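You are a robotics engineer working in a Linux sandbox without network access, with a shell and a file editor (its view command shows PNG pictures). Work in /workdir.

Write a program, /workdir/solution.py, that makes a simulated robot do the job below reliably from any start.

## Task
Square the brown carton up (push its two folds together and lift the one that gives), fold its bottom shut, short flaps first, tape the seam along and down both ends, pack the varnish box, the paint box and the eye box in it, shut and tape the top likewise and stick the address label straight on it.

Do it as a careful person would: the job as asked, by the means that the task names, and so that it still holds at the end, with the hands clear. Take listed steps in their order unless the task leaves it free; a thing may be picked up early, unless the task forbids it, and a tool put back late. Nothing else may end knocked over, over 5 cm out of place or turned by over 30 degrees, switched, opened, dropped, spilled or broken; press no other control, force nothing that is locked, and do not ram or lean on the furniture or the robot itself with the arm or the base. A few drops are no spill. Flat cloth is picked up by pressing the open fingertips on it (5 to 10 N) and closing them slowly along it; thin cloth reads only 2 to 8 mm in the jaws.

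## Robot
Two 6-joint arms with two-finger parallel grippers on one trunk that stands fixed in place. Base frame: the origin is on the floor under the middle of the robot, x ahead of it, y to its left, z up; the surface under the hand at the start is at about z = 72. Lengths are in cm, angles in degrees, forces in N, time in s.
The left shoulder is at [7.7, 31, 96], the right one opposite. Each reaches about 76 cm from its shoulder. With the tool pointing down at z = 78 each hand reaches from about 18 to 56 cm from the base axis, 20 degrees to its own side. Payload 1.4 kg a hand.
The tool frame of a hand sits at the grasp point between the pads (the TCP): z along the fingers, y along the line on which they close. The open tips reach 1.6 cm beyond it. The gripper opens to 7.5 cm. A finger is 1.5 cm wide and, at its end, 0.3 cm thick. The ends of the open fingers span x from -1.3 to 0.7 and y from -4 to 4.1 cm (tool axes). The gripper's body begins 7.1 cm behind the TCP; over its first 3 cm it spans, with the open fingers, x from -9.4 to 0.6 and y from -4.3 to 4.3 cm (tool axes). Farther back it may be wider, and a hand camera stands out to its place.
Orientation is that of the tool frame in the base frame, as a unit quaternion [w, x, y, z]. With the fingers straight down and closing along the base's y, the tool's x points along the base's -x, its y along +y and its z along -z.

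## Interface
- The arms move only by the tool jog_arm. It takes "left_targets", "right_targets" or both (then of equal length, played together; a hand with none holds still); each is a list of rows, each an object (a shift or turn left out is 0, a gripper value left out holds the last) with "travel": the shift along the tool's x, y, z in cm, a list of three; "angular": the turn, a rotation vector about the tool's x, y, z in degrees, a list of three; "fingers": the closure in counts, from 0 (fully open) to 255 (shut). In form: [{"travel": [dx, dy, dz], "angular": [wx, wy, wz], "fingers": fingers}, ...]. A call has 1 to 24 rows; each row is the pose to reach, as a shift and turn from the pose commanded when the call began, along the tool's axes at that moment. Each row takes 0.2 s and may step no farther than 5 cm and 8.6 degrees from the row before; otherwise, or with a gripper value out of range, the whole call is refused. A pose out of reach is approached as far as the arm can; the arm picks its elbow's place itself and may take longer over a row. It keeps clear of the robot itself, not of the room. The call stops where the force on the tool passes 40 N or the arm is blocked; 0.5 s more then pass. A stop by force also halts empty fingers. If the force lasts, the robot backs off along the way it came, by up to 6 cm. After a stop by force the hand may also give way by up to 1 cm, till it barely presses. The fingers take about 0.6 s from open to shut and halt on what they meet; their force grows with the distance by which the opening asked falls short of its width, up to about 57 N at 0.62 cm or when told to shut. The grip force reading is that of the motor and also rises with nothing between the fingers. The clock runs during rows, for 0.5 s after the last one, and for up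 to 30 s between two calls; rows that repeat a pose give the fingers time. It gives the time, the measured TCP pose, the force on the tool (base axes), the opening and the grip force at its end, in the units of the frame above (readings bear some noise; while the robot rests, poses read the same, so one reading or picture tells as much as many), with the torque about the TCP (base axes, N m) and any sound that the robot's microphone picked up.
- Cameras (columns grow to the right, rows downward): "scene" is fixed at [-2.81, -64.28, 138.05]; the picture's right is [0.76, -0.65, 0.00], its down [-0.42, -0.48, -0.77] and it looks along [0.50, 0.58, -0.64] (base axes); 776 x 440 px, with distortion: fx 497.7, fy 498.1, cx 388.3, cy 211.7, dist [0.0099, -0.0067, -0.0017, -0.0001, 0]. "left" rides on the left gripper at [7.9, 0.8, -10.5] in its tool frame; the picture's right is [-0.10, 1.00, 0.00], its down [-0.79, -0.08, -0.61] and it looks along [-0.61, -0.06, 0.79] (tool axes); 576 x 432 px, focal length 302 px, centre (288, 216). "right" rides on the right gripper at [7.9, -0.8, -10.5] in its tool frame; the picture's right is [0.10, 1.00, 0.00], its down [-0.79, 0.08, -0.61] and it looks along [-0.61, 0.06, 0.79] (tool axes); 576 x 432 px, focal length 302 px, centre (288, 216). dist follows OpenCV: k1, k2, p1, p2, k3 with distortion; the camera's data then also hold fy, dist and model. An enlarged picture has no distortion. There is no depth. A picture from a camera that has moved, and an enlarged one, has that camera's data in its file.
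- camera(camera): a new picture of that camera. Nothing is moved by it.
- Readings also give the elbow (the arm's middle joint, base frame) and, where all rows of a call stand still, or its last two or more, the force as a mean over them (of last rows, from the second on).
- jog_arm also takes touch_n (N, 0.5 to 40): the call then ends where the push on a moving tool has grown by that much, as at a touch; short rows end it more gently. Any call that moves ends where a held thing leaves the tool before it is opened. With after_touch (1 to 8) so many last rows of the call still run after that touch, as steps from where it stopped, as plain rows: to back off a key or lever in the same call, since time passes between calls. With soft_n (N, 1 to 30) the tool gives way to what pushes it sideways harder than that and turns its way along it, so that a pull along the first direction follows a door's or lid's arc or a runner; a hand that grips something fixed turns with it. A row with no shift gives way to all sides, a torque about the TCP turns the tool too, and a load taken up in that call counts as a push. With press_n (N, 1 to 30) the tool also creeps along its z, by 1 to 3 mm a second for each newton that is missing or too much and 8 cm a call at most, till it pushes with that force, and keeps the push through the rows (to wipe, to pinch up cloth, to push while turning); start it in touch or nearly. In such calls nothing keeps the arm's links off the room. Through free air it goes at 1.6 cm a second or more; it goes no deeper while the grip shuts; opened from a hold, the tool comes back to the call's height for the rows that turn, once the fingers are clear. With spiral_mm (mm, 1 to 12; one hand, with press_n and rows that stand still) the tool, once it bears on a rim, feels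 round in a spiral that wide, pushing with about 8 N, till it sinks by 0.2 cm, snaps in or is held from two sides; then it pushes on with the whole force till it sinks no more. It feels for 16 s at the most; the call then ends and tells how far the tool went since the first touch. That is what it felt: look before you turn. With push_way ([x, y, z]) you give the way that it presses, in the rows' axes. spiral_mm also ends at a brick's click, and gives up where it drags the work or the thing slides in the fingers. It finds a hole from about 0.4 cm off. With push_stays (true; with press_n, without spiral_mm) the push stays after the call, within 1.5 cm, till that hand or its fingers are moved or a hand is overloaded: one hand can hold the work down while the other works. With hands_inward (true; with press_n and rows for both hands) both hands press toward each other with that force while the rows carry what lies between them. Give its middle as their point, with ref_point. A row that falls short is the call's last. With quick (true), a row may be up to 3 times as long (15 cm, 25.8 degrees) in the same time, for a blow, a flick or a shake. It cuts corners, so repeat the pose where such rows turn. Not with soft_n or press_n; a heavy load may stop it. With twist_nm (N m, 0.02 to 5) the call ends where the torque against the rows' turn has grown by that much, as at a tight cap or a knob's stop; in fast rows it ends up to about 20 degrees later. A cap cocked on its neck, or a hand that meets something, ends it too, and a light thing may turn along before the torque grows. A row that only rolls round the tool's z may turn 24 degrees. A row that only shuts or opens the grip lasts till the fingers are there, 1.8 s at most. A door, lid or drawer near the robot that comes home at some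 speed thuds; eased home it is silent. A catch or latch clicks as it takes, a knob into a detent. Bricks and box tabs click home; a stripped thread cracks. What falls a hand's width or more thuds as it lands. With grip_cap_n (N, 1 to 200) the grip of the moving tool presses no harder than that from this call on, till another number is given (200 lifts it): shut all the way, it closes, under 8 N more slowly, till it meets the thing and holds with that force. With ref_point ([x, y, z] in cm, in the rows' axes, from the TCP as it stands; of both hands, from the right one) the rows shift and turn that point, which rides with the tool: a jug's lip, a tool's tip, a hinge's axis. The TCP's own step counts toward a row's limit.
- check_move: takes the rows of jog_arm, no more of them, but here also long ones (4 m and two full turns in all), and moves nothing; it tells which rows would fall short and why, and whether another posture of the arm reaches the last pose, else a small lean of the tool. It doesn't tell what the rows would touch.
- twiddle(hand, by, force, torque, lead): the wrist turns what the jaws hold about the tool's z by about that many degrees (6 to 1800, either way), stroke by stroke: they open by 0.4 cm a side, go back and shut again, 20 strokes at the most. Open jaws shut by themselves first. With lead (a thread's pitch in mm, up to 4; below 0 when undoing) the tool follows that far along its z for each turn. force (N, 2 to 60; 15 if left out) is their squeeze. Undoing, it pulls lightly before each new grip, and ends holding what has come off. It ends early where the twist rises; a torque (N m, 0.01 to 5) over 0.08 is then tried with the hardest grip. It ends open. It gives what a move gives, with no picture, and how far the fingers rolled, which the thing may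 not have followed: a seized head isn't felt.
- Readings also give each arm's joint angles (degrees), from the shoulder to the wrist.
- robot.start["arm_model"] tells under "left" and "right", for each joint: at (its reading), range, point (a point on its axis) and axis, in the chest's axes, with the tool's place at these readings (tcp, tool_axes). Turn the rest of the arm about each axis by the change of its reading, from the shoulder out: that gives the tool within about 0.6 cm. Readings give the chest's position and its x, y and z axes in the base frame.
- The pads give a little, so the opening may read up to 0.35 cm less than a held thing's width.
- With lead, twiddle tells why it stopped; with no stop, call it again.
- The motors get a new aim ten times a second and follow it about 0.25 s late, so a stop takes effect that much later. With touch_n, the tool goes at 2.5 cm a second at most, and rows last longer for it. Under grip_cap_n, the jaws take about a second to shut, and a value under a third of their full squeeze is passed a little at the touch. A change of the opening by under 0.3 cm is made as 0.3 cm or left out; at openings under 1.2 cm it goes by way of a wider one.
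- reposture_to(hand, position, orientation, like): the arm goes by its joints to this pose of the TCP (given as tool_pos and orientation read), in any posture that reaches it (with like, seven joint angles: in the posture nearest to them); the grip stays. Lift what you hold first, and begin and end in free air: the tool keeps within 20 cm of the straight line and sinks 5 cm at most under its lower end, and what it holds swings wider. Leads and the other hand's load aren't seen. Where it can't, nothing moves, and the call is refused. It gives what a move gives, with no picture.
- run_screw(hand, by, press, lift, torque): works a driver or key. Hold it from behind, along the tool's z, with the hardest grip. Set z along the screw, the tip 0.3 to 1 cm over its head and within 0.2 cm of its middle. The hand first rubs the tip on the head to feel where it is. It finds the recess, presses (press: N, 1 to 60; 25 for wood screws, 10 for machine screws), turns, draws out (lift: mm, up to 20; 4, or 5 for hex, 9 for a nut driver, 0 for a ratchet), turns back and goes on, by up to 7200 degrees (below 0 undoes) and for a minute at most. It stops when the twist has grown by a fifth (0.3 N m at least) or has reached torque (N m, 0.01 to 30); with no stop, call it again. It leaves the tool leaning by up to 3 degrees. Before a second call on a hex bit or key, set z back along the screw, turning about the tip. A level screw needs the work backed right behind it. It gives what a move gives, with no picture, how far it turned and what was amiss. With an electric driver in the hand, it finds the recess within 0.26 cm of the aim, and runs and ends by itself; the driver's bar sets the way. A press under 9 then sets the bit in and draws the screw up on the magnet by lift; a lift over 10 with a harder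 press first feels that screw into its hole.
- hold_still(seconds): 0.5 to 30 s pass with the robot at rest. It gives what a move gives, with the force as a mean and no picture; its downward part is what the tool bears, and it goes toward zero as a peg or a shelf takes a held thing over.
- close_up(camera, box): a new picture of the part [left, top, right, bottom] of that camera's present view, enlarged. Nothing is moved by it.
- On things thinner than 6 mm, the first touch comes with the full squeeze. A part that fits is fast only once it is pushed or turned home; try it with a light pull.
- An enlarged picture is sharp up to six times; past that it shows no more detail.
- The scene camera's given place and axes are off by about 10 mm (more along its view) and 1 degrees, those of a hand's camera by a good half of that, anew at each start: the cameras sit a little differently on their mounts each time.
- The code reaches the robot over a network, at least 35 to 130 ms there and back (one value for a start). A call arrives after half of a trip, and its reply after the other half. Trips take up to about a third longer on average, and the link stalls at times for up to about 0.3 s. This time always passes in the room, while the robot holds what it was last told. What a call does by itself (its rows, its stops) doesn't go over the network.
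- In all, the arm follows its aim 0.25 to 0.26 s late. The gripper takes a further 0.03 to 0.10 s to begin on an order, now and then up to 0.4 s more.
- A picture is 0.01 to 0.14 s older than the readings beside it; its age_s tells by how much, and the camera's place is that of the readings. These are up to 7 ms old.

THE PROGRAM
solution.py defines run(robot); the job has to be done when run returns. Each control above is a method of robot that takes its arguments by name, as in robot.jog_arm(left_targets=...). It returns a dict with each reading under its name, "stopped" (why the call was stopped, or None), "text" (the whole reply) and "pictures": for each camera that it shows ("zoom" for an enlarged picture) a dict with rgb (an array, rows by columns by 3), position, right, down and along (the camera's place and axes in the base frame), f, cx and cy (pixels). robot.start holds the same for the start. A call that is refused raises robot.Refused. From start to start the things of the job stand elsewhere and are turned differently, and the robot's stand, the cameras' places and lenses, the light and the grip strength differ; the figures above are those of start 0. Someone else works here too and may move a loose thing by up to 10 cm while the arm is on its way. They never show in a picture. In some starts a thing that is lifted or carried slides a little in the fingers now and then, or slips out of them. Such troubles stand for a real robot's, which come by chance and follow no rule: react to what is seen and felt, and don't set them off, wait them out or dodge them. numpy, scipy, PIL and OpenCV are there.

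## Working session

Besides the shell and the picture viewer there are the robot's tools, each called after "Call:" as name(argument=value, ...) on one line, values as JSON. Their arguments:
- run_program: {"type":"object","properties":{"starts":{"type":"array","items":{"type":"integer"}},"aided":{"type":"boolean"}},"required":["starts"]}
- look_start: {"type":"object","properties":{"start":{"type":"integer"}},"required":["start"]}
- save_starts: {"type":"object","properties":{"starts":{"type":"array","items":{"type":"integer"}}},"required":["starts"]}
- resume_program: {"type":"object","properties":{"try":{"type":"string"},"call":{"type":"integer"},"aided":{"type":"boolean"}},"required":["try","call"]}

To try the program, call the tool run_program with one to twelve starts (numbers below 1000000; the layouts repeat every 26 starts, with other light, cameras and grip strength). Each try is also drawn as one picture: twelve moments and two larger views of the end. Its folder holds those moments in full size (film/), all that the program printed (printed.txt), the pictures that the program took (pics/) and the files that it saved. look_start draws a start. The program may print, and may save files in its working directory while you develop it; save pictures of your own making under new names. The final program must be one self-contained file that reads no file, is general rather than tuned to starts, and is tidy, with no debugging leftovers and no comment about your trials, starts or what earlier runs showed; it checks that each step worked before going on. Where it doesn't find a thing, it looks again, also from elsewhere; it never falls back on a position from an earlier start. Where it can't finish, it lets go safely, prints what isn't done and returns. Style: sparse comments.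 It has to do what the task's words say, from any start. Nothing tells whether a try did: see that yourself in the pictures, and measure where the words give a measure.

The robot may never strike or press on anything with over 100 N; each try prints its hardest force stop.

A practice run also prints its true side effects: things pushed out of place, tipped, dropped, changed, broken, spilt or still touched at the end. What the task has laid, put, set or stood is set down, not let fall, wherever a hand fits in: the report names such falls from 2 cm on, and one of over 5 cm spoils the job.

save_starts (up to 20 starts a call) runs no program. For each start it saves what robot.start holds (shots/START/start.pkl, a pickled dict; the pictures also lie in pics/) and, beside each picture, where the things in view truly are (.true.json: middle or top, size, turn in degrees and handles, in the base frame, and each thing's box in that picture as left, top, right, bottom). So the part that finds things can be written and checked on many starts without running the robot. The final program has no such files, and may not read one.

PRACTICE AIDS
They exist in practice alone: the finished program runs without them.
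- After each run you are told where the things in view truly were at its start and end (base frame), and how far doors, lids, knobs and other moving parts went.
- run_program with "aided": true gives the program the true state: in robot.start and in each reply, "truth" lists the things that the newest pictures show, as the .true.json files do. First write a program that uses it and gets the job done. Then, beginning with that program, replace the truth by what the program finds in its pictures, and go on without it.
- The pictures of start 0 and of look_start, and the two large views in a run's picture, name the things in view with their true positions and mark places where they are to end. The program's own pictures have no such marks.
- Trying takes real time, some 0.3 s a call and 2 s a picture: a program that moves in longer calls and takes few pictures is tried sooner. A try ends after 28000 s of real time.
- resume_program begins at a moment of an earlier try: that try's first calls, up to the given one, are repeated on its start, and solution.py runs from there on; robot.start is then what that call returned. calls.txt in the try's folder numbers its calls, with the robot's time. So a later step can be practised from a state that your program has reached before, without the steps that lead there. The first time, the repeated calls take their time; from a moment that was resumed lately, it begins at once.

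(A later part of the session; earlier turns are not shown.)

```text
truly, parts that move: brown carton front bottom flap turns from 90 (shut) to 0 (open) degrees: 0 at the start, -3.1 to 90.3 on the way, 90 at the end; brown carton left bottom flap turns from 90 (shut) to 0 (open) degrees: 0 at the start, 0 to 114.1 on the way, 89.7 at the end; brown carton left wall turns from 90 (shut) to 0 (open) degrees: 2 at the start, 2 to 135 on the way, 89.7 at the end; brown carton back bottom flap turns from 90 (shut) to 0 (open) degrees: 0 at the start, -4.1 to 90.3 on the way, 90 at the end; brown carton back wall turns from 90 (shut) to 0 (open) degrees: 178 at the start, 45 to 178 on the way, 90.3 at the end; brown carton right bottom flap turns from 90 (shut) to 0 (open) degrees: -0 at the start, -0 to 108.6 on the way, 89.7 at the end; brown carton left top flap turns from 90 (shut) to 0 (open) degrees: 0 at the start, -1 to 105.9 on the way, 89.9 at the end; brown carton right wall turns from 90 (shut) to 0 (open) degrees: 2 at the start, 2 to 135 on the way, 89.7 at the end

start 153: the program ran to its end; ended at 1605 s after 840 calls; force stops 0; side effects: none; picture: runs/089_start153/film.png
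truly, at the start (base frame, cm): brown carton middle [48.2, -0.7, 72.2], turned -94.0 degrees; varnish box middle [48.3, 22.5, 74.1], turned -103.0 degrees; brown carton inside top [43.7, -0.4, 79.8], turned -94.0 degrees; paint box middle [53.8, 37.2, 73.6], turned -104.0 degrees; eye box middle [39.9, 36.1, 73.4], turned 145.0 degrees; address label middle [58.6, 21.2, 79.5], turned -105.0 degrees; brown carton front bottom flap middle [39.3, -0.1, 72.2], turned to 0.0 degrees (shut 90.0, open 0.0); brown carton back bottom flap middle [38.3, -15.1, 73.1], turned to 0.0 degrees (shut 90.0, open 0.0); brown carton left bottom flap middle [39.9, 2.9, 72.8], turned to 0.0 degrees (shut 90.0, open 0.0); brown carton right bottom flap middle [38.5, -18.1, 72.4], turned to -0.0 degrees (shut 90.0, open 0.0); brown carton left wall middle [48.3, 2.3, 72.8], turned to 2.0 degrees (shut 90.0, open 0.0); brown carton back wall middle [47.2, -15.6, 73.1], turned to 178.0 degrees (shut 90.0, open 0.0); label feeder middle [61.1, 20.5, 75.7], turned -105.0 degrees; brown carton right wall middle [47.0, -18.7, 72.4], turned to 2.0 degrees (shut 90.0, open 0.0); brown carton left top flap middle [56.8, 1.8, 72.8], turned to 0.0 degrees (shut 90.0, open 0.0); brown carton front top flap middle [57.0, -1.2, 72.2], turned to 0.0 degrees (shut 90.0, open 0.0)
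truly, at the end (base frame, cm): brown carton middle [49.0, -14.3, 77.2], turned -103.0 degrees; address label middle [38.2, -12.3, 82.5], turned 167.0 degrees; brown carton right top flap middle [39.9, -19.3, 81.9], turned to 89.9 degrees (shut 90.0, open 0.0); brown carton right wall middle [39.1, -23.0, 77.2], turned to 89.4 degrees (shut 90.0, open 0.0); brown carton back top flap middle [37.7, -11.8, 82.3], turned to 90.2 degrees (shut 90.0, open 0.0); brown carton front top flap middle [45.3, -13.4, 82.3], turned to 90.2 degrees (shut 90.0, open 0.0); brown carton back wall middle [34.0, -11.0, 77.2], turned to 90.6 degrees (shut 90.0, open 0.0); gift tray middle [35.3, 70.0, 73.7], turned -90.0 degrees
truly, parts that move: brown carton front bottom flap turns from 90 (shut) to 0 (open) degrees: 0 at the start, -1.3 to 90.3 on the way, 90 at the end; brown carton back bottom flap turns from 90 (shut) to 0 (open) degrees: 0 at the start, -0.5 to 90.3 on the way, 90.1 at the end; brown carton left bottom flap turns from 90 (shut) to 0 (open) degrees: 0 at the start, 0 to 108.6 on the way, 89.7 at the end; brown carton right bottom flap turns from 90 (shut) to 0 (open) degrees: -0 at the start, -0 to 109.2 on the way, 89.7 at the end; brown carton left wall turns from 90 (shut) to 0 (open) degrees: 2 at the start, 2 to 135 on the way, 89.4 at the end; brown carton back wall turns from 90 (shut) to 0 (open) degrees: 178 at the start, 45 to 178 on the way, 90.6 at the end; brown carton right wall turns from 90 (shut) to 0 (open) degrees: 2 at the start, 2 to 135 on the way, 89.4 at the end; brown carton left top flap turns from 90 (shut) to 0 (open) degrees: 0 at the start, -1.4 to 105.5 on the way, 89.9 at the end

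start 154: the program ran to its end; ended at 1961 s after 1022 calls; force stops 0; side effects: none; picture: runs/089_start154/film.png
truly, at the start (base frame, cm): varnish box middle [46.8, 12.7, 74.1], turned -133.0 degrees; brown carton inside top [39.3, -14.9, 79.8], turned -65.0 degrees; paint box middle [35.9, 21.4, 73.6], turned -94.0 degrees; eye box middle [47.2, 27.0, 73.4], turned 14.0 degrees; address label middle [60.7, 15.4, 79.5], turned -72.0 degrees; brown carton left bottom flap middle [34.4, -13.9, 72.8], turned to 0.0 degrees (shut 90.0, open 0.0); brown carton left wall middle [42.1, -10.3, 72.8], turned to 2.0 degrees (shut 90.0, open 0.0); brown carton front bottom flap middle [35.3, -16.8, 72.2], turned to 0.0 degrees (shut 90.0, open 0.0); gift tray middle [30.3, 60.0, 73.7], turned -90.0 degrees; brown carton left top flap middle [49.8, -6.8, 72.8], turned to 0.0 degrees (shut 90.0, open 0.0); brown carton front top flap middle [51.4, -9.4, 72.2], turned to 0.0 degrees (shut 90.0, open 0.0); brown carton back bottom flap middle [41.5, -30.4, 73.1], turned to 0.0 degrees (shut 90.0, open 0.0); brown carton back wall middle [49.6, -26.7, 73.1], turned to 178.0 degrees (shut 90.0, open 0.0); folded yellow t-shirt middle [51.5, 59.5, 75.0], turned -89.0 degrees; folded blue t-shirt middle [50.7, 59.9, 73.0], turned -91.0 degrees; brown carton right bottom flap middle [43.2, -33.0, 72.4], turned to -0.0 degrees (shut 90.0, open 0.0)
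truly, at the end (base frame, cm): brown carton middle [45.8, -13.6, 77.2], turned -99.0 degrees; address label middle [34.6, -12.0, 82.6], turned 171.0 degrees; brown carton right top flap middle [37.1, -19.1, 81.9], turned to 89.9 degrees (shut 90.0, open 0.0); brown carton right wall middle [36.5, -22.9, 77.2], turned to 89.7 degrees (shut 90.0, open 0.0); gift tray middle [30.3, 60.0, 73.7], turned -90.0 degrees; brown carton back top flap middle [34.4, -11.8, 82.3], turned to 90.2 degrees (shut 90.0, open 0.0); brown carton front top flap middle [42.0, -13.0, 82.3], turned to 90.2 degrees (shut 90.0, open 0.0); brown carton back wall middle [30.6, -11.2, 77.2], turned to 90.3 degrees (shut 90.0, open 0.0); red tape gun middle [50.4, -56.0, 74.9], turned 12.0 degrees; folded yellow t-shirt middle [51.5, 59.5, 75.0], turned -89.0 degrees
truly, parts that move: brown carton left bottom flap turns from 90 (shut) to 0 (open) degrees: 0 at the start, 0 to 109.9 on the way, 89.7 at the end; brown carton left wall turns from 90 (shut) to 0 (open) degrees: 2 at the start, 2 to 135 on the way, 89.7 at the end; brown carton front bottom flap turns from 90 (shut) to 0 (open) degrees: 0 at the start, -1.1 to 90.3 on the way, 90 at the end; brown carton left top flap turns from 90 (shut) to 0 (open) degrees: 0 at the start, -1.1 to 105.4 on the way, 89.9 at the end; brown carton front top flap turns from 90 (shut) to 0 (open) degrees: 0 at the start, -2.3 to 90.3 on the way, 90.2 at the end; brown carton back bottom flap turns from 90 (shut) to 0 (open) degrees: 0 at the start, -0.6 to 90.3 on the way, 90 at the end; brown carton back wall turns from 90 (shut) to 0 (open) degrees: 178 at the start, 45 to 178 on the way, 90.3 at the end; brown carton right bottom flap turns from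 90 (shut) to 0 (open) degrees: -0 at the start, -0 to 107.2 on the way, 89.7 at the end

start 155: the program ran to its end; ended at 1523 s after 818 calls; force stops 0; side effects: none; picture: runs/089_start155/film.png
truly, at the start (base frame, cm): varnish box middle [27.7, -1.8, 74.1], turned -62.0 degrees; brown carton inside top [34.3, -19.5, 79.8], turned -90.0 degrees; paint box middle [38.4, -1.2, 73.6], turned -148.0 degrees; eye box middle [38.5, 21.2, 73.4], turned 71.0 degrees; address label middle [50.3, 7.0, 79.5], turned -90.0 degrees; folded yellow t-shirt middle [41.5, 54.5, 75.0], turned -89.0 degrees; folded blue t-shirt middle [40.7, 54.9, 73.0], turned -91.0 degrees; brown carton front bottom flap middle [29.9, -19.5, 72.2], turned to 0.0 degrees (shut 90.0, open 0.0); brown carton left bottom flap middle [30.3, -16.5, 72.8], turned to 0.0 degrees (shut 90.0, open 0.0); brown carton back bottom flap middle [29.9, -34.5, 73.1], turned to 0.0 degrees (shut 90.0, open 0.0); brown carton left wall middle [38.8, -16.5, 72.8], turned to 2.0 degrees (shut 90.0, open 0.0); brown carton back wall middle [38.8, -34.5, 73.1], turned to 178.0 degrees (shut 90.0, open 0.0); gift tray middle [20.3, 55.0, 73.7], turned -90.0 degrees; brown carton right bottom flap middle [30.3, -37.5, 72.4], turned to -0.0 degrees (shut 90.0, open 0.0); brown carton right wall middle [38.8, -37.5, 72.4], turned to 2.0 degrees (shut 90.0, open 0.0); brown carton left top flap middle [47.3, -16.5, 72.8], turned to 0.0 degrees (shut 90.0, open 0.0)
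truly, at the end (base frame, cm): brown carton middle [46.9, -18.9, 77.2], turned -78.0 degrees; address label middle [36.0, -21.2, 82.5], turned -170.0 degrees; brown carton right top flap middle [40.7, -27.2, 81.9], turned to 89.9 degrees (shut 90.0, open 0.0); brown carton back top flap middle [35.6, -21.3, 82.3], turned to 90.2 degrees (shut 90.0, open 0.0); gift tray middle [20.3, 55.0, 73.7], turned -90.0 degrees; brown carton back wall middle [31.8, -22.0, 77.2], turned to 90.3 degrees (shut 90.0, open 0.0); brown carton right wall middle [41.5, -30.9, 77.2], turned to 89.7 degrees (shut 90.0, open 0.0); folded yellow t-shirt middle [41.5, 54.5, 75.0], turned -89.0 degrees; brown carton front top flap middle [43.1, -19.6, 82.3], turned to 90.2 degrees (shut 90.0, open 0.0); folded blue t-shirt middle [40.7, 54.9, 73.0], turned -91.0 degrees; brown carton left top flap middle [38.0, -13.7, 81.9], turned to 89.9 degrees (shut 90.0, open 0.0); red tape gun middle [40.9, -60.0, 74.9], turned 8.0 degrees; brown carton left wall middle [37.2, -10.0, 77.2], turned to 89.7 degrees (shut 90.0, open 0.0)
truly, parts that move: brown carton front bottom flap turns from 90 (shut) to 0 (open) degrees: 0 at the start, -3.8 to 90.3 on the way, 90 at the end; brown carton left bottom flap turns from 90 (shut) to 0 (open) degrees: 0 at the start, 0 to 107.3 on the way, 89.7 at the end; brown carton back bottom flap turns from 90 (shut) to 0 (open) degrees: 0 at the start, -2.5 to 90.3 on the way, 90 at the end; brown carton left wall turns from 90 (shut) to 0 (open) degrees: 2 at the start, 2 to 135 on the way, 89.7 at the end; brown carton back wall turns from 90 (shut) to 0 (open) degrees: 178 at the start, 45 to 178 on the way, 90.3 at the end; brown carton right bottom flap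 turns from 90 (shut) to 0 (open) degrees: -0 at the start, -0 to 107.6 on the way, 89.7 at the end; brown carton right wall turns from 90 (shut) to 0 (open) degrees: 2 at the start, 2 to 135 on the way, 89.7 at the end; brown carton left top flap turns from 90 (shut) to 0 (open) degrees: 0 at the start, -0.8 to 106.2 on the way, 89.9 at the end

start 135: the program ran to its end; ended at 925 s after 476 calls; force stops 0; side effects: order carton left bottom is still touched; order carton back bottom is still touched; picture: runs/089_start135/film.png
truly, at the start (base frame, cm): varnish box middle [30.2, 0.6, 74.1], turned 90.0 degrees; brown carton inside top [39.6, -29.8, 79.8], turned -92.0 degrees; paint box middle [43.2, -6.7, 73.6], turned -99.0 degrees; eye box middle [48.9, 13.3, 73.4], turned 163.0 degrees; address label middle [55.3, 2.0, 79.5], turned -90.0 degrees; folded yellow t-shirt middle [46.5, 49.5, 75.0], turned -89.0 degrees; folded blue t-shirt middle [45.7, 49.9, 73.0], turned -91.0 degrees; gift tray middle [25.3, 50.0, 73.7], turned -90.0 degrees; brown carton left bottom flap middle [35.7, -26.7, 72.8], turned to 0.0 degrees (shut 90.0, open 0.0); brown carton front bottom flap middle [35.2, -29.7, 72.2], turned to 0.0 degrees (shut 90.0, open 0.0); brown carton left wall middle [44.2, -26.9, 72.8], turned to 2.0 degrees (shut 90.0, open 0.0); brown carton back bottom flap middle [34.7, -44.7, 73.1], turned to 0.0 degrees (shut 90.0, open 0.0); brown carton back wall middle [43.6, -44.9, 73.1], turned to 178.0 degrees (shut 90.0, open 0.0); brown carton left top flap middle [52.6, -27.2, 72.8], turned to 0.0 degrees (shut 90.0, open 0.0); brown carton right bottom flap middle [35.0, -47.7, 72.4], turned to -0.0 degrees (shut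 90.0, open 0.0); brown carton front top flap middle [52.9, -30.2, 72.2], turned to 0.0 degrees (shut 90.0, open 0.0)
truly, at the end (base frame, cm): brown carton middle [36.6, 31.5, 97.4], turned 43.0 degrees; varnish box middle [45.1, 12.7, 74.1], turned 154.0 degrees; paint box middle [37.7, 20.1, 73.6], turned -31.0 degrees; eye box middle [49.6, 15.1, 73.4], turned 155.0 degrees; address label middle [55.3, 2.0, 79.5], turned -90.0 degrees; brown carton back bottom flap middle [28.5, 45.0, 103.1], turned to 16.5 degrees (shut 90.0, open 0.0); brown carton left bottom flap middle [28.0, 34.6, 103.8], turned to 87.8 degrees (shut 90.0, open 0.0); brown carton back wall middle [25.6, 42.0, 95.3], turned to 91.2 degrees (shut 90.0, open 0.0); brown carton left wall middle [24.3, 30.3, 101.4], turned to 88.8 degrees (shut 90.0, open 0.0); brown carton front bottom flap middle [36.4, 36.6, 103.6], turned to 49.2 degrees (shut 90.0, open 0.0); brown carton right bottom flap middle [36.7, 43.0, 97.4], turned to 85.9 degrees (shut 90.0, open 0.0); brown carton back top flap middle [23.5, 38.1, 87.6], turned to 1.4 degrees (shut 90.0, open 0.0); brown carton left top flap middle [22.3, 26.7, 94.0], turned to 1.5 degrees (shut 90.0, open 0.0); brown carton right wall middle [37.9, 43.2, 91.3], turned to 88.8 degrees (shut 90.0, open 0.0); brown carton front top flap middle [34.4, 27.7, 89.7], turned to 1.4 degrees (shut 90.0, open 0.0); brown carton right top flap middle [35.8, 39.5, 83.9], turned to 1.3 degrees (shut 90.0, open 0.0)
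truly, parts that move: brown carton left bottom flap turns from 90 (shut) to 0 (open) degrees: 0 at the start, 0 to 123.7 on the way, 87.8 at the end; brown carton front bottom flap turns from 90 (shut) to 0 (open) degrees: 0 at the start, -1.5 to 90.3 on the way, 49.2 at the end; brown carton left wall turns from 90 (shut) to 0 (open) degrees: 2 at the start, 2 to 135 on the way, 88.8 at the end; brown carton back bottom flap turns from 90 (shut) to 0 (open) degrees: 0 at the start, -0.3 to 84.1 on the way, 16.5 at the end; brown carton back wall turns from 90 (shut) to 0 (open) degrees: 178 at the start, 45 to 178 on the way, 91.2 at the end; brown carton left top flap turns from 90 (shut) to 0 (open) degrees: 0 at the start, -1.9 to 2 on the way, 1.5 at the end; brown carton right bottom flap turns from 90 (shut) to 0 (open) degrees: -0 at the start, -0 to 106.9 on the way, 85.9 at the end; brown carton front top flap turns from 90 (shut) to 0 (open) degrees: 0 at the start, -2.6 to 3.7 on the way, 1.4 at the end

start 137: the program ran to its end; ended at 1587 s after 817 calls; force stops 0; side effects: none; picture: runs/089_start137/film.png
truly, at the start (base frame, cm): brown carton middle [49.6, -18.6, 72.2], turned -88.0 degrees; varnish box middle [41.1, 1.8, 74.1], turned -89.0 degrees; brown carton inside top [45.1, -18.8, 79.8], turned -88.0 degrees; paint box middle [59.0, 24.7, 73.6], turned -7.0 degrees; eye box middle [46.8, 11.5, 73.4], turned 164.0 degrees; address label middle [60.9, 11.3, 79.5], turned -119.0 degrees; brown carton left bottom flap middle [41.0, -16.0, 72.8], turned to 0.0 degrees (shut 90.0, open 0.0); brown carton front bottom flap middle [40.7, -19.0, 72.2], turned to 0.0 degrees (shut 90.0, open 0.0); brown carton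 left wall middle [49.5, -15.6, 72.8], turned to 2.0 degrees (shut 90.0, open 0.0); brown carton back bottom flap middle [41.3, -34.0, 73.1], turned to 0.0 degrees (shut 90.0, open 0.0); gift tray middle [35.3, 60.0, 73.7], turned -90.0 degrees; brown carton right bottom flap middle [41.9, -37.0, 72.4], turned to -0.0 degrees (shut 90.0, open 0.0); brown carton back wall middle [50.2, -33.6, 73.1], turned to 178.0 degrees (shut 90.0, open 0.0); brown carton left top flap middle [57.9, -15.2, 72.8], turned to 0.0 degrees (shut 90.0, open 0.0); brown carton front top flap middle [58.5, -18.2, 72.2], turned to 0.0 degrees (shut 90.0, open 0.0); brown carton right wall middle [50.4, -36.6, 72.4], turned to 2.0 degrees (shut 90.0, open 0.0)
truly, at the end (base frame, cm): brown carton middle [50.0, -12.6, 77.2], turned -95.0 degrees; address label middle [38.8, -11.8, 82.5], turned 176.0 degrees; brown carton right top flap middle [41.7, -18.8, 81.9], turned to 89.9 degrees (shut 90.0, open 0.0); brown carton right wall middle [41.4, -22.6, 77.2], turned to 89.6 degrees (shut 90.0, open 0.0); gift tray middle [35.3, 60.0, 73.7], turned -90.0 degrees; brown carton back top flap middle [38.5, -11.7, 82.3], turned to 90.2 degrees (shut 90.0, open 0.0); brown carton back wall middle [34.7, -11.4, 77.2], turned to 90.4 degrees (shut 90.0, open 0.0); brown carton front top flap middle [46.2, -12.3, 82.3], turned to 90.2 degrees (shut 90.0, open 0.0)
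truly, parts that move: brown carton left bottom flap turns from 90 (shut) to 0 (open) degrees: 0 at the start, 0 to 114.3 on the way, 89.7 at the end; brown carton front bottom flap turns from 90 (shut) to 0 (open) degrees: 0 at the start, -1.1 to 90.3 on the way, 90 at the end; brown carton left wall turns from 90 (shut) to 0 (open) degrees: 2 at the start, 2 to 135 on the way, 89.6 at the end; brown carton back bottom flap turns from 90 (shut) to 0 (open) degrees: 0 at the start, 0 to 90.3 on the way, 90 at the end; brown carton right bottom flap turns from 90 (shut) to 0 (open) degrees: -0 at the start, -0 to 107.1 on the way, 89.7 at the end; brown carton back wall turns from 90 (shut) to 0 (open) degrees: 178 at the start, 45 to 178 on the way, 90.4 at the end; brown carton left top flap turns from 90 (shut) to 0 (open) degrees: 0 at the start, -0.3 to 104 on the way, 89.9 at the end; brown carton front top flap turns from 90 (shut) to 0 (open) degrees: 0 at the start, -1.9 to 90.3 on the way, 90.2 at the end
```

```bash
cd /workdir; grep "TROUBLE\|HALT\|CRASH\|STOP\|bare\|== end" runs/089*/out.txt | sed 's/runs.089_start//; s/.out.txt//' | cut -c1-260
```

```text
110:389 bare []
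110:757 bare []
110:== end call 823 t 1527.8
118:378 bare []
118:755 bare [[10.9, -4.0]]
118:863 bare []
118:== end call 930 t 1761.1
123:STOP 82 stopped in row 6 (left hand): the force on the tool passed its limit at 40 N (the readings are from after the stop); the commanded ['square_up', 'f', 'open_flat', 'line']
123:350 bare []
123:685 bare []
123:== end call 772 t 1456.8
126:339 bare []
126:715 bare []
126:TROUBLE 727 the carton has been moved ['_run_code', '<module>', 'label', 'lay_label', 'glance']
126:TROUBLE 744 the carton has been moved ['_run_code', '<module>', 'label', 'lay_label', 'glance']
126:TROUBLE 761 the carton has been moved ['_run_code', '<module>', 'label', 'lay_label', 'glance']
126:TROUBLE 778 the carton has been moved ['_run_code', '<module>', 'label', 'lay_label', 'glance']
126:HALT Halt('the carton has been moved') [('attempt', 2069), ('label', 2021), ('lay_label', 1983), ('glance', 1155)]
135:TROUBLE 148 the flat carton has been moved ['_run_module_as_main', '_run_code', '<module>', 'square_up', 'open_flat']
135:TROUBLE 418 the roller does not get over the end ['seal', 'tape', 'lay_tape', 'stroke', 'stroke']
135:TROUBLE 451 the left hand cannot reach its work ['<module>', 'seal', 'shut', 'carry', 'choose']
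135:STOP 461 row 1 (row 1: joint 4 at its end (1 is at the shoulder); short by 0.8 cm and 1.0 degrees) ['bring', 'travel', 'travel', 'line']
135:TROUBLE 466 the left hand cannot reach its work ['recover', 'look', 'views_of', 'gaze', 'choose']
135:STOP 468 row 1 (row 1: joint 4 at its end (1 is at the shoulder); short by 0.6 cm and 1.0 degrees) ['recover', 'let_go', 'withdraw', 'line']
135:TROUBLE 476 the left hand cannot reach its work ['recover', 'look', 'views_of', 'gaze', 'choose']
135:HALT Halt('the left hand cannot reach its work') [('attempt', 2068), ('recover', 2057), ('look', 1132), ('views_of', 1124), ('gaze', 1105), ('choose', 473)]
137:391 bare []
137:750 bare []
137:== end call 817 t 1587.3
142:377 bare []
142:756 bare []
142:== end call 822 t 1538.0
146:345 bare []
146:STOP 440 stopped in row 5 (right hand): the held thing left the tool; the commanded pose is now the measured one ['pack_box', 'f', 'pick', 'line']
146:TROUBLE 440 the paint box has slipped out of the fingers ['pack_box', 'pick', 'line', 'follow', 'check_hold']
146:TROUBLE 509 the paint box cannot be picked up ['_run_code', '<module>', 'pack', 'pack_box', 'pick']
146:TROUBLE 570 the paint box cannot be picked up ['_run_code', '<module>', 'pack', 'pack_box', 'pick']
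146:TROUBLE 602 the right hand cannot reach its work ['pack_box', 'pick', 'line', 'follow', 'command']
146:HALT Halt('the right hand cannot reach its work') [('attempt', 2069), ('pack', 1888), ('pack_box', 1855), ('pick', 1225), ('line', 463), ('follow', 431), ('command', 396)]
150:371 bare []
150:719 bare []
150:== end call 788 t 1490.2
153:STOP 220 row 21 (row 21: the arm would meet the robot's body; short by 1.4 cm and 8.0 degrees) ['fold', 'bring', 'travel', 'travel']
153:TROUBLE 220 the left hand was stopped on its way ['shut', 'fold', 'bring', 'travel', 'travel']
153:STOP 241 row 21 (row 21: the arm would meet the robot's body; short by 1.0 cm and 5.0 degrees) ['fold', 'bring', 'travel', 'travel']
153:TROUBLE 241 the left hand was stopped on its way ['shut', 'fold', 'bring', 'travel', 'travel']
153:405 bare []
153:774 bare []
153:== end call 840 t 1605.0
154:444 bare []
154:STOP 539 stopped in row 9 (right hand): the held thing left the tool; the commanded pose is now the measured one ['pack_box', 'go', 'travel', 'travel']
154:TROUBLE 539 the paint box has slipped out of the fingers ['go', 'travel', 'travel', 'follow', 'check_hold']
154:STOP 709 row 1 (row 1: the arm would meet the other arm; short by 1.6 cm and 1.0 degrees) ['f', 'fold', 'push_flap', 'line']
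154:STOP 710 row 1 (row 1: the arm would meet the other arm; short by 0.8 cm and 1.0 degrees) ['f', 'fold', 'push_flap', 'line']
154:STOP 711 row 1 (row 1: the arm would meet the other arm; short by 2.3 cm and 4.0 degrees) ['f', 'fold', 'push_flap', 'line']
154:STOP 712 row 1 (row 1: the arm would meet the other arm; short by 2.3 cm and 3.0 degrees) ['f', 'fold', 'push_flap', 'line']
154:STOP 773 stopped in row 4 (left hand): the held thing left the tool; the commanded pose is now the measured one ['stroke', 'stroke', 'roll', 'line']
154:TROUBLE 773 the tape gun was stopped ['tape', 'lay_tape', 'stroke', 'stroke', 'roll']
154:951 bare []
154:== end call 1022 t 1961.3
155:STOP 91 row 1 (row 1: the arm would meet the robot's body; short by 0.7 cm and 1.0 degrees) ['square_up', 'f', 'slide', 'line']
155:STOP 92 row 1 (row 1: the arm would meet the robot's body; short by 1.8 cm and 4.0 degrees) ['square_up', 'f', 'slide', 'line']
155:STOP 93 row 1 (row 1: the arm would meet the robot's body; short by 0.9 cm and 2.0 degrees) ['square_up', 'f', 'slide', 'line']
155:STOP 144 row 2 (row 2: the arm would meet the robot's body; short by 0.9 cm and 0.0 degrees) ['attempt', 'stand_square', 'f', 'carry']
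155:STOP 145 row 1 (row 1: the arm would meet the robot's body; short by 1.3 cm and 4.0 degrees) ['stand_square', 'f', 'carry', 'line']
155:STOP 146 row 1 (row 1: the arm would meet the robot's body; short by 1.2 cm and 5.0 degrees) ['stand_square', 'f', 'carry', 'line']
155:406 bare []
155:746 bare []
155:== end call 818 t 1523.2
```

```bash
cd /workdir; cat src/h_fold.py src/i_tape.py
```

```text
# ---------------------------------------------------- squaring and folding

# Each hand meets its fold with the corner of one fingertip, at the height that makes the right fold give.
FOLD_GAPS = dict(left=0.2, right=1.25)
FOLD_POINTS = {h: vec(0, -SIDE[h] * (FOLD_GAPS[h] / 2 + 0.3), 1.6) for h in HANDS}
FOLD_LEANS = {h: rot(X, lean) @ rot(Y, -3) @ DOWN for h, lean in dict(left=-26, right=29).items()}
FLANK = np.array([(0.6, 0.7, -3.4), (0.6, -0.7, -3.4), (-4.6, 0.7, -3.4), (-4.6, -0.7, -3.4)]) - END
HEEL, POINT = vec(-9.4, 0, -6.9), vec(-1.25, 0, 1.6)
PALM = (HEEL + POINT) / 2


def at_fold(hand, y, z):
    return tip_at(vec(-1, y, z), FOLD_LEANS[hand], FOLD_POINTS[hand])


def flanks(H, Rs):
    """The most and the least that the closed fingers' sides lean inward from a hinge frame's z."""
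    local = FLANK @ np.swapaxes(H[:3, :3].T @ Rs, 1, 2)
    slopes = angle(local[..., 0], local[..., 2])
    return slopes.max(1), slopes.min(1)


def on_flap(H, R, flank, a, lift=0.0):
    """The pose in which the fingers bear on a flap that is folded by a."""
    f = np.maximum(flank, a)
    back = np.interp(a, (0, 90, 110), (2.0, 2.3, 2.7))
    return tip_at(apply(H, FLAP * vec(sin(a), 0, cos(a)) - back * vec(sin(f), 0, cos(f)) + (0.4 + lift) * vec(-cos(f), 0, sin(f))), R, END)


OPENING_KEYS = dict(left=np.array([at_fold('left', *p) for p in ((20, 0.4), (17, 0.4), (20, 7))] + [*shifted(turn_keys('left')[:2], 6 * Y)]),
                    right=np.array([at_fold('right', *p) for p in ((-20.5, 7), (-20.5, 1), (-3, 15.5), (8, 11))] + [*shifted(turn_keys('right')[:2], 6 * Y)]))


class Folder(Mover):
    def folding_place(self):
        out, y, yaw, pitch = grid(np.arange(6.0), np.arange(-24.0, -1), np.arange(-12.0, 19, 3), (12, 18, 24))
        cost = (out / 2) ** 2 + ((y + 14) / 4) ** 2 + ((yaw - 3) / 8) ** 2 + ((pitch - 24) / 6) ** 2
        return self.station(max(39.5, self.edge + 8.5) + out, y, yaw, cost, 26, {h: turn_keys(h, pitch) for h in HANDS})

    def opening_place(self, *but):
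        """A score and the frame of the nearest place where the flat carton can be opened by both hands."""
        now, fixed = self.flat.at, self.clutter(self.flat, *self.boxes, *but)
        dx, dy, turn = grid(np.arange(-12, 7, 1.5), np.arange(-14, 21, 2), np.arange(-32, 33, 4))
        frames = shifted(now @ spin(Z, turn), vec(dx, dy, 0))
        effort = norm(vec(dx, dy, turn / 3))
        gaps = self.flat.gaps(frames, fixed)
        cost = effort / 5 + (effort > 0) * (4 + OUT_OF_REACH * (gaps < 0.3)) + 4 * np.maximum(1.5 - gaps, 0) ** 2 + np.maximum(self.edge + 8 - frames[:, 0, 3], 0) ** 2
        i, score = best_path({h: frames[:, None] @ OPENING_KEYS[h] for h in HANDS}, cost, 1, fixed, margin=1.5)
        return score, frames[i]

    def look_at_flat(self):
        views = self.views_of(self.flat.at[:3, 3])
        if not self.flat.track(views) and not self.flat.find(views, self.ruled_out(self.flat)):
            self.search(self.flat)

    def open_flat(self, force):
        """Push the two folds together, lift the right one and take it over until the creases have yielded. True if it gave."""
        K, arms = self.flat.at, self.arms
        across = K[:3, 1]
        at = lambda left, right: dict(left=K @ at_fold('left', *left), right=K @ at_fold('right', *right))
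        here = lambda: [apply(inv(K), arms[h].tip)[1:] for h in HANDS]
        squeeze = lambda f, down: dict(left=-f * across - (3 + f / 4) * Z, right=f * across - down * Z)
        for h in HANDS:
            arms[h].point = FOLD_POINTS[h]
        self.bring(at((20, 7), (-20.5, 7)), FOLD_GAPS)
        if not self.flat.track([self.picture(c) for c in (*HANDS, 'scene')]) or apart(self.flat.at, K)[0] > 1.3:
            raise Halt('the flat carton has been moved')
        self.flat.at = K
        self.line(at((20, 2), (-20.5, 3)))
        self.line(at((20, -0.5), (-20.5, 0.1)), step=GENTLE, rest=1)
        left, right = here()
        self.line(at((16.5, left[1] - 0.6), (-16.5, right[1] - 0.5)), step=1, rest=1)
        left, right = here()
        self.line(at(left, right), squeeze(12, 2), rest=1)
        self.line(at(left, right + (0, 3)), squeeze(14, 0), step=0.7, rest=1)
        for f in range(16, force + 1, 2):
            self.line(at(left, right + (0, 3)), squeeze(f, 0), rest=1)
        left, crease = here()[0], vec(here()[1][0] + 15 * cos(17), right[1] - 0.5)
        radius = lambda a: 15 * vec(-cos(a), sin(a))
        for a, f in ((24, 14), (35, 10), (50, 8), (65, 6), (80, 5)):
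            self.line(at(left, crease + radius(a)), squeeze(f, f * a / 70), step=1.5)
            if norm(here()[1] - crease - radius(a)) > 2.2:
                self.line({h: arm.at for h, arm in arms.items()})
                self.line({h: shifted(arm.aim, 4 * SIDE[h] * across + 3 * Z) for h, arm in arms.items()})
                return False
        crease = here()[1] - radius(87)
        push = lambda a: dict(right=K[:3, 1:3] @ (0.2 * radius(a + 90) - 0.7 * radius(a)) if a < 115 else -9 * Z)
        self.line({'right': at(left, crease + radius(87))['right']}, push(87))
        self.line({'left': at(left + (2.5, 6), crease)['left']})
        x, y, _ = apply(K, vec(0, left[0] - 12.3, 0))
        self.carton, self.flat.at = Carton(x, y, heading(K[:3, 0]), lying=True), None
        self.park('left')
        for a in (100, 112, 124, 137):
            self.line({'right': at(left, crease + radius(a))['right']}, push(a), step=1.2)
        for a, out in ((115, 1.02), (98, 1.3)):
            self.line({'right': at(left, crease + out * radius(a))['right']}, step=1.5)
        self.carton = replace(self.carton, skew=-9)
        return True

    def square_up(self):
        self.fold_place = self.folding_place()
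        for force in () if self.carton else (20, 24, 28):
            for _ in range(5):
                self.look_at_flat()
                (score, goal), (without_gun, other) = self.opening_place(), self.opening_place(self.gun)
                if score > without_gun + 8:
                    self.ready_gun([block(other, (26, 40, 20)), *swept('right', other @ OPENING_KEYS['right'][:2], 1.3)])
                    goal = self.opening_place()[1]
                zone = [block(blend(self.flat.at, goal, t) @ pose(vec(0, 3 * t, 0)), (26, 37 + 7 * t, 20)) for t in (0.3, 0.65, 1)]
                zone += [block(flat(**self.fold_place), (30, 32, 20)), *swept('left', [*goal @ OPENING_KEYS['left'], *flat(**self.fold_place) @ turn_keys('left')])]
                if self.clear(zone):
                    continue
                if max(apart(goal, self.flat.at)) < 0.5:
                    break
                self.slide(self.flat, goal, {h: vec((0, -4), 11 * SIDE[h], 1) for h in HANDS[::-1]})
            if self.open_flat(force):
                break
        if not self.carton:
            raise Halt('the folds do not give')
        self.look()

    def stand_square(self):
        """Turn the carton bottom up, and leave it square enough for its flaps to fold."""
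        place = self.fold_place
        for _ in range(6):
            c = self.carton
            if not c.lying and abs(c.skew) < 3.5 and apart(c.at, flat(**place))[0] < 4:
                return
            self.carry(Carton(**place), 0.7 if c.lying else 1.5 * (c.skew < 3))
            self.look(rivals=[c] * c.lying)
        if self.carton.lying or abs(self.carton.skew) > 6:
            raise Halt('the carton does not stand square')

    def plan_fold(self, hand, name, end, avoid=(), slope=52, at_first=()):
        """The hand's track for folding a flap, and the lean of its flank. Some blocks are in the way only at first."""
        Rs = leanings(np.arange(0, 65, 8))
        i, aside = grid(np.arange(len(Rs)), (3, 5, 7) if at_first else (0,))
        H = self.carton.hinge(name) @ pose(aside[:, None] * Y)
        flank, back = (slopes[i] for slopes in flanks(H[0], Rs))
        paths = np.stack([on_flap(H, Rs[i], flank, a, lift) for a, lift in ((0, 3), (0, 0), (end / 1.8, 0), (end / 1.3, 0), (end, 0), (end / 2, 3.5))], 1)
        cost = ((flank - slope) / 10) ** 2 + (np.maximum(-55 - back, 0) / 5) ** 2 + (aside / 5) ** 2
        if at_first:
            near = np.flatnonzero((cost < 8) & (inverse(hand, paths)[1].min(1) > 0))
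            cost += OUT_OF_REACH
            cost[near] += 2 * np.maximum(1 - clearance(hand, inverse(hand, paths[near, 1:3])[0], 0, at_first).min(1), 0) ** 2 - OUT_OF_REACH
        k = self.choose(hand, paths, cost, 0, [*self.clutter(), *avoid, *self.carton.flap_blocks(name)], self.carton.blocks(()), 1.5)
        return lambda a, lift=0.0: on_flap(H[k], Rs[i[k]], flank[k], a, lift), flank[k]

    def plan_backing(self, hand, name, avoid):
        """Poses before and at the top of a wall, where a fingertip keeps the carton from sliding."""
        H, Rs = self.carton.hinge(name), leanings(np.arange(0, 73, 8))
        paths = np.stack([tip_at(apply(H, vec(-d, 0, -1.0 if getattr(self.carton, name) < 20 else -1.8)), Rs, END) for d in (3.5, 0.4)], 1)
        cost = (np.maximum(flanks(H, Rs)[0] + 12, 0) / 5) ** 2
        return paths[self.choose(hand, paths, cost, 0, self.clutter() + avoid, self.carton.blocks(), 1.5)]

    def push_flap(self, hand, name, track, flank, end, slack=1.0):
        """Take a flap round with as much force as it needs. Gives the angle reached."""
        arm, holder, Q = self.arms[hand], self.arms[OTHER[hand]], self.carton.hinge(name)[:3, :3]
        angles = np.arange(0, 125)
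        tips = apply(np.array([track(a) for a in angles]), END)
        now, force, most, bearing = norm(tips - arm.tip).argmin(), 4.5, 9, holder.force * Z
        for _ in range(20):
            goal = min(now + 15, end)
            lean = np.clip(goal - 5, flank, 92)
            push = force * Q @ vec(cos(lean), 0, -sin(lean))
            back = bearing - Q[:, 0] * max(push @ Q[:, 0] - slack, 0)
            self.line({hand: track(goal), holder.hand: holder.aim}, {hand: push, holder.hand: back}, step=1, rest=1)
            now = norm(tips - arm.tip).argmin()
            if now > end - 6 or (force >= most and goal - now >= 6):
                break
            force = np.clip(force + 0.12 * (goal - now - 3), 3.5, most)
        return now

    def let_up(self, tracks, reached):
        for a, lift in ((0.9, 0.5), (0.7, 1), (0.45, 3.5)):
            self.line({h: track(a * reached, lift) for h, track in tracks.items()}, step=1.2)

    def fold(self, hand, name, end):
        """Fold a flap while the other hand backs the opposite wall."""
        holder, avoid = OTHER[hand], []
        for _ in range(3):
            track, flank = self.plan_fold(hand, name, end, avoid)
            sweep = swept(hand, [track(a) for a in (0, 45, end)])
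            backing = self.plan_backing(holder, OTHER[name], sweep)
            if clearance(holder, inverse(holder, backing)[0], 0, sweep).min() > 1:
                break
            avoid = swept(holder, backing)
        start = max(getattr(self.carton, name) - 10, 0)
        self.left.point = self.right.point = END
        self.bring({hand: track(start, 3), holder: backing[0]}, dict(left=0, right=0))
        self.line({hand: track(start), holder: backing[1]}, step=1)
        reached = self.push_flap(hand, name, track, flank, end)
        self.let_up({hand: track, holder: lambda *_: backing[1]}, reached)
        self.line({holder: backing[0]})
        self.carton = replace(self.carton, **{name: 0.53 * reached})

    def palm(self):
        """The right hand's poses away from, above and on both short flaps, which its fingertip and its heel hold down."""
        lean, way = grid(np.arange(-10, 11, 5), (-10, -5, 0))
        along = unit(POINT - HEEL)
        Rs = rot(Z, way) @ rot(Y, lean) @ rot(Z, 180) @ np.stack([-Y, -along, np.cross(Y, along)])
        paths = np.stack([self.carton.rim @ tip_at(vec(x, y, z), Rs, PALM) for x, y, z in ((1.8, -5, 11), (2.2, 0, 4.5), (3.6, 0, 0))], 1)
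        return paths[self.choose('right', paths, (lean / 4) ** 2 + (way / 4) ** 2, 0, self.clutter())]

    def trap_short_flaps(self):
        """Hold the short flaps down, bring the near flap over their edges, and fold it on once the right hand has left."""
        away, above, down = self.palm()
        self.carton = replace(start := self.carton, left=95, right=95)
        track, flank = self.plan_fold('left', 'near', 90, swept('right', [away]), 60, swept('right', [above, down]))
        self.carton, self.left.point, self.right.point = start, END, PALM
        self.bring(dict(left=track(0, 3), right=away), dict(left=0, right=0))
        self.line({'right': above}, step=1.5)
        self.line({'right': down}, {'right': -10 * Z}, step=0.7, rest=2)
        self.line({'left': track(0)}, step=1)
        reached = self.push_flap('left', 'near', track, flank, 56, 1.5)
        self.line({'left': track(reached), 'right': down}, {'left': -3 * Z, 'right': -7 * Z})
        self.line({'right': above}, step=1.2)
        self.line({'right': away})
        if reached > 34:
            reached = self.push_flap('left', 'near', track, 80, 90, 99)
        self.let_up({'left': track}, reached)
        self.carton = replace(start, left=85, right=85, near=0.53 * reached)

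    def shut(self, place):
        """Fold the short flaps, then the long ones over them, so far that they stay."""
        for turn in range(12):
            c = self.look(*HINGES)
            if norm(vec(*apart(c.at, flat(**place))) / (4, 10)) > 1:
                self.carry(replace(c, **place))
            elif c.far < 25 and min(c.left, c.right) < 47:
                name = 'right' if c.right < 47 else 'left'
                self.fold(name, name, 110)
            elif c.far < 25 and (c.near < 29 or min(c.left, c.right) < 78):
                self.trap_short_flaps()
            elif sin(c.near) + sin(c.far) < 1.2 - 0.015 * turn:
                self.fold(*('right', 'far') if c.far < c.near else ('left', 'near'), 90)
            else:
                return
        raise Halt('the flaps do not stay folded')


# ------------------------------------------------------------------ taping

ROLLER = vec(14.1, -5, 2.9)
LEG = 6.0  # how far down an end wall the roller goes
STEADYING = 11  # N; a fingertip that presses much harder digs into the card


def upright(y, z, slope):
    """The gun in the frame of the carton's rim: its roller's middle at (y, z), its handle rising ahead at the slope."""
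    return tip_at(vec(0, y, z), axes(-X, vec(0, -cos(slope), -sin(slope))), ROLLER)


STROKE = np.array([upright(*p) for p in ((-14.5, 1, 95), (-14.5, -LEG, 95), (-2, 1.5, 95), (3, 1.5, 77), (7, 1.5, 62), (9.2, 1.5, 60), (12.8, 1.2, 44),
                                         (12.2, -LEG, 44), (12.4, -LEG, 64), (17, 3, 64))])
USUAL_GRIP = handle_grips(25, 1, -7)


class Taper(Folder):
    def stroke_grips(self):
        tilt, along = grid(np.arange(15, 31, 2.5), np.arange(-9, -5.9))
        return handle_grips(tilt, 1, along), ((tilt - 24) / 8) ** 2 + ((along + 6.5) / 2) ** 2

    def sense_grip(self):
        """See along the seam how the gun has turned and slid in the fingers."""
        arm, gun = self.right, self.gun
        self.go('left', self.gaze('left', apply(arm.at @ inv(arm.grip), (7, -2, 2.9)), self.obstacles() + self.other('left'), 25, 36, self.carton.yaw + 90), 7.5)
        arm.load = []
        frames = lambda P: arm.at @ pose(vec(P[:, 0], 0, P[:, 1]), rot(Y, P[:, 2])) @ inv(arm.grip)
        views = [self.picture(c) for c in ('left', 'scene')]
        found = gun.match(views, frames, (0, 0, 0), (0.6, 0.6, 5), 0.4)
        arm.take(gun, inv(gun.at) @ arm.at if found else arm.grip)
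        arm.point, gun.at = apply(inv(arm.grip), ROLLER), None
        self.glance(views)

    def hold_shut(self):
        """Press both long flaps down with the left fingers, near the left end."""
        c = self.carton
        lean, way, roll = grid(np.arange(20, 61, 5), np.arange(-10, 11, 10), (90, 270))
        Rs = rot(Z, way) @ rot(X, -lean) @ DOWN @ rot(Z, roll)
        between = FLAP * (sin(c.near) - sin(c.far)) / 2
        paths = np.stack([c.rim @ tip_at(vec(x, 6.5, z), Rs) for x, z in ((between, 9), (between, 4.5), (0, 0.4))], 1)
        above, on, down = paths[self.choose('left', paths, ((lean - 45) / 10) ** 2 + (way / 8) ** 2, 7.5, self.clutter(), c.blocks(()))]
        self.left.point = TIP
        self.go('left', above, 7.5)
        self.line({'left': on}, {'left': -3 * Z}, step=0.8)
        self.line({'left': down}, {'left': -12 * Z}, step=0.8, rest=2)
        self.line({'left': down}, {'left': -7 * Z}, gaps={'left': 3.2}, rest=3, grip_cap_n=200)
        self.line({'left': down}, {'left': -15 * Z}, rest=1)
        self.carton = c.closed

    def plan_steadying(self):
        """Poses above and on the far flap, beside the tape's lane."""
        Rs = leanings(np.arange(16, 73, 8), 20, 30)
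        i, y = grid(np.arange(len(Rs)), (-5, -2, 1, 4, 7))
        paths = np.stack([tip_at(apply(self.carton.rim, vec(5.6, y, z)), Rs[i], END) for z in (5.3, 0.3)], 1)
        heel = (FLANK @ np.swapaxes(Rs, 1, 2))[..., 2].min(1)
        cost = (3 * np.maximum(1 - heel, 0)) ** 2 + 2 * Rs[:, 2, 2] + 2 + (9 * np.maximum(np.abs(Rs[:, 2, 1]) - 0.55, 0)) ** 2
        arm, stroke = self.right, self.carton.rim @ STROKE[2:] @ self.right.grip
        avoid = swept('right', stroke, arm.gap, arm.load) + [(T, half, radius + 4) for T, half, radius in swept('right', stroke[3:], arm.gap)]
        return paths[self.choose('left', paths, cost[i] + (y / 6) ** 2, 0, self.clutter() + avoid, self.carton.blocks(), 1.5)]

    def stroke(self):
        """Roll the tape up the right end, along the seam and down the left end, and cut it there."""
        arm, rim = self.right, self.carton.rim
        Q, trim = rim[:3, :3], np.zeros(3)

        def roll(y, z, slope, along=0.0, up=0.0, free=(1, 1, 1), step=0.6, rest=0):
            if not self.line({'right': shifted(rim @ upright(y, z, slope) @ arm.grip, Q @ trim)}, {'right': Q @ vec(0, along, up)}, step, 4, rest):
                raise Halt('the tape gun was stopped')
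            miss = vec(0, y, z) - apply(inv(rim), arm.tip)
            trim[:] = np.clip(trim + 0.7 * vec(*free) * miss, -4, 4)
            G['mem'].setdefault('roll', []).append((y, z, *miss, *trim))
            return miss

        on_wall, on_top = (1, 0, 1), (1, 1, 0)
        above, down = self.plan_steadying()
        roll(-14.5, -LEG, 95, step=1.5)
        roll(-13.2, -LEG, 95, rest=1)
        roll(-12.2, -LEG, 95, 5.5, free=on_wall, rest=1)
        for z in (-LEG, -3.3, -0.8):
            roll(-12.2, z, 95, 5.5, 0.5, on_wall)
        roll(-12.2, 0, 95, 1, free=X)
        for z in (2.4, 3.2, 4):
            roll(-11.8, z, 95, 0.5, free=on_wall)
            if roll(-9.6, z, 95, 0.5, free=on_wall)[1] < 0.3:
                break
        for y in (-9.2, -7, -4.5, -2):
            if roll(y, 1.5, 95, 0.8, -8, on_top)[2] > 1.8:
                raise Halt('the roller is not on the top')
        self.line({'left': shifted(self.left.aim, Q @ vec(0, 2, 3))}, step=1.2)
        self.left.point = END
        self.travel('left', above, self.obstacles(), 0)
        self.line({'left': down}, {'left': -STEADYING * Z}, step=GENTLE)
        for y, slope in ((0.5, 86), (3, 77), (5.2, 68), (7, 62), (8.3, 60), (9.2, 60)):
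            roll(y, 1.5, slope, 0.8, -8, on_top)
        roll(9.2, 1.5, 60, 0, -1, on_top)
        for depth in (-1.2, -2.3, -3.2):
            roll(10.5, 2, 44)
            for out in (0, 1.2, 2.4, 3.6):
                roll(12.8 + out, 1.2, 44)
                if roll(12.6 + out, depth, 44, free=on_top, rest=1)[2] > -1.3:
                    break
            else:
                raise Halt('the roller does not get over the end')
            before = trim.copy()
            self.line({'left': down}, {'left': Q @ vec(0, 3, -STEADYING)})
            if all(roll(12.2 + out, z, 44, -push, -0.5 * (z < depth), on_wall)[1] < 3 for z, push in ((depth, 2.5), (depth, 5.5), (-3.7, 5.5), (-LEG, 5.5))):
                break
            trim[:] = before
            self.line({'left': down}, {'left': -STEADYING * Z})
        else:
            raise Halt('the roller does not stay on the end')
        roll(12.4 + out, -LEG + 0.5, 64, -4, free=on_wall)
        self.line({'left': down}, {'left': -STEADYING * Z})
        roll(16 + out, -LEG + 1, 64)
        roll(17 + out, 3, 64, step=1.5)
        self.lift_off('left')

    def lay_tape(self):
        self.ready_gun()
        grips, cost = self.stroke_grips()
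        self.park('left')
        self.pick('right', self.gun, grips, cost, self.carton.rim @ STROKE @ grips[:, None])
        self.travel('right', self.carton.rim @ STROKE[0] @ self.right.grip, self.obstacles(), pace=0.6)
        self.sense_grip()
        self.hold_shut()
        self.stroke()
        self.park('left')
        self.put('right', self.gun.taken_from)

    def bare_spots(self):
        """The spots along the seam and down both ends that show no tape."""
        views = []
        for h in HANDS:
            self.park(OTHER[h])
            self.go(h, self.gaze(h, apply(self.carton.rim, 8 * SIDE[h] * Y), self.obstacles(), 45, 28, self.carton.yaw + 90 * SIDE[h]), 7.5)
            views.append(self.picture(h))
        return LANE[self.carton.tape_shown(views) < TAPED]

    def move_to(self, place, zone=()):
        """Bring the carton to one of its places, and clear the way for that."""
        if norm(vec(*apart(self.carton.at, flat(**place))) / (3, 7)) > 1:
            self.clear([block(blend(self.carton.at, flat(**place), t), (20, 34, 20)) for t in (0, 0.5, 1)] + list(zone))
            self.carry(replace(self.carton, **place))
            self.look(*HINGES)

    def tape(self):
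        rim = inv(self.carton.at) @ self.carton.rim
        keys, load = rim @ STROKE @ USUAL_GRIP, carried(GUN_RODS, USUAL_GRIP)
        x, y, yaw = grid(np.arange(max(38.0, self.edge + 10), 51), np.arange(-24.0, -9), np.arange(35.0, 51, 2))
        off_seam = apply(inv(flat(x, y, yaw)), SHOULDER['left'])[:, 0]
        cost = ((x - 46) / 3) ** 2 + ((y + 19) / 4) ** 2 + ((yaw - 43) / 6) ** 2 + np.maximum(3.5 - off_seam, 0) ** 2
        place = self.station(x, y, yaw, cost, 16, dict(right=keys), load)
        print('  tape place', *place.values())
        self.move_to(place, swept('right', flat(**place) @ keys, 2, load))
        self.lay_tape()

    def seal(self):
        """Shut and tape the upper flaps, again if any of the seam shows bare."""
        for turn in range(4):
            if self.carton != self.carton.closed:
                self.shut(self.fold_place)
            else:
                self.move_to(self.fold_place)
                if len(self.bare_spots()) == 0:
                    return
            if turn < 3:
                self.tape()
                self.look(*HINGES)
        if self.carton != self.carton.closed:
            raise Halt('the tape does not hold the flaps')
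        print('The tape may not cover the whole seam.')

    def return_gun(self):
        home = self.gun.home
        for _ in range(3):
            if home is None or norm(vec(*apart(self.gun.at, home)) / (2.5, 12)) < 1:
                return
            dx, dy, turn = grid((-1, 0, 1), (-1, 0, 1), (-6, 0, 6))
            self.shift_gun(home @ flat(dx, dy, turn, 0), norm(vec(dx, dy, turn / 6)))
            self.still_there('right', self.gun)
        raise Halt('the tape gun is not back in its place')
```

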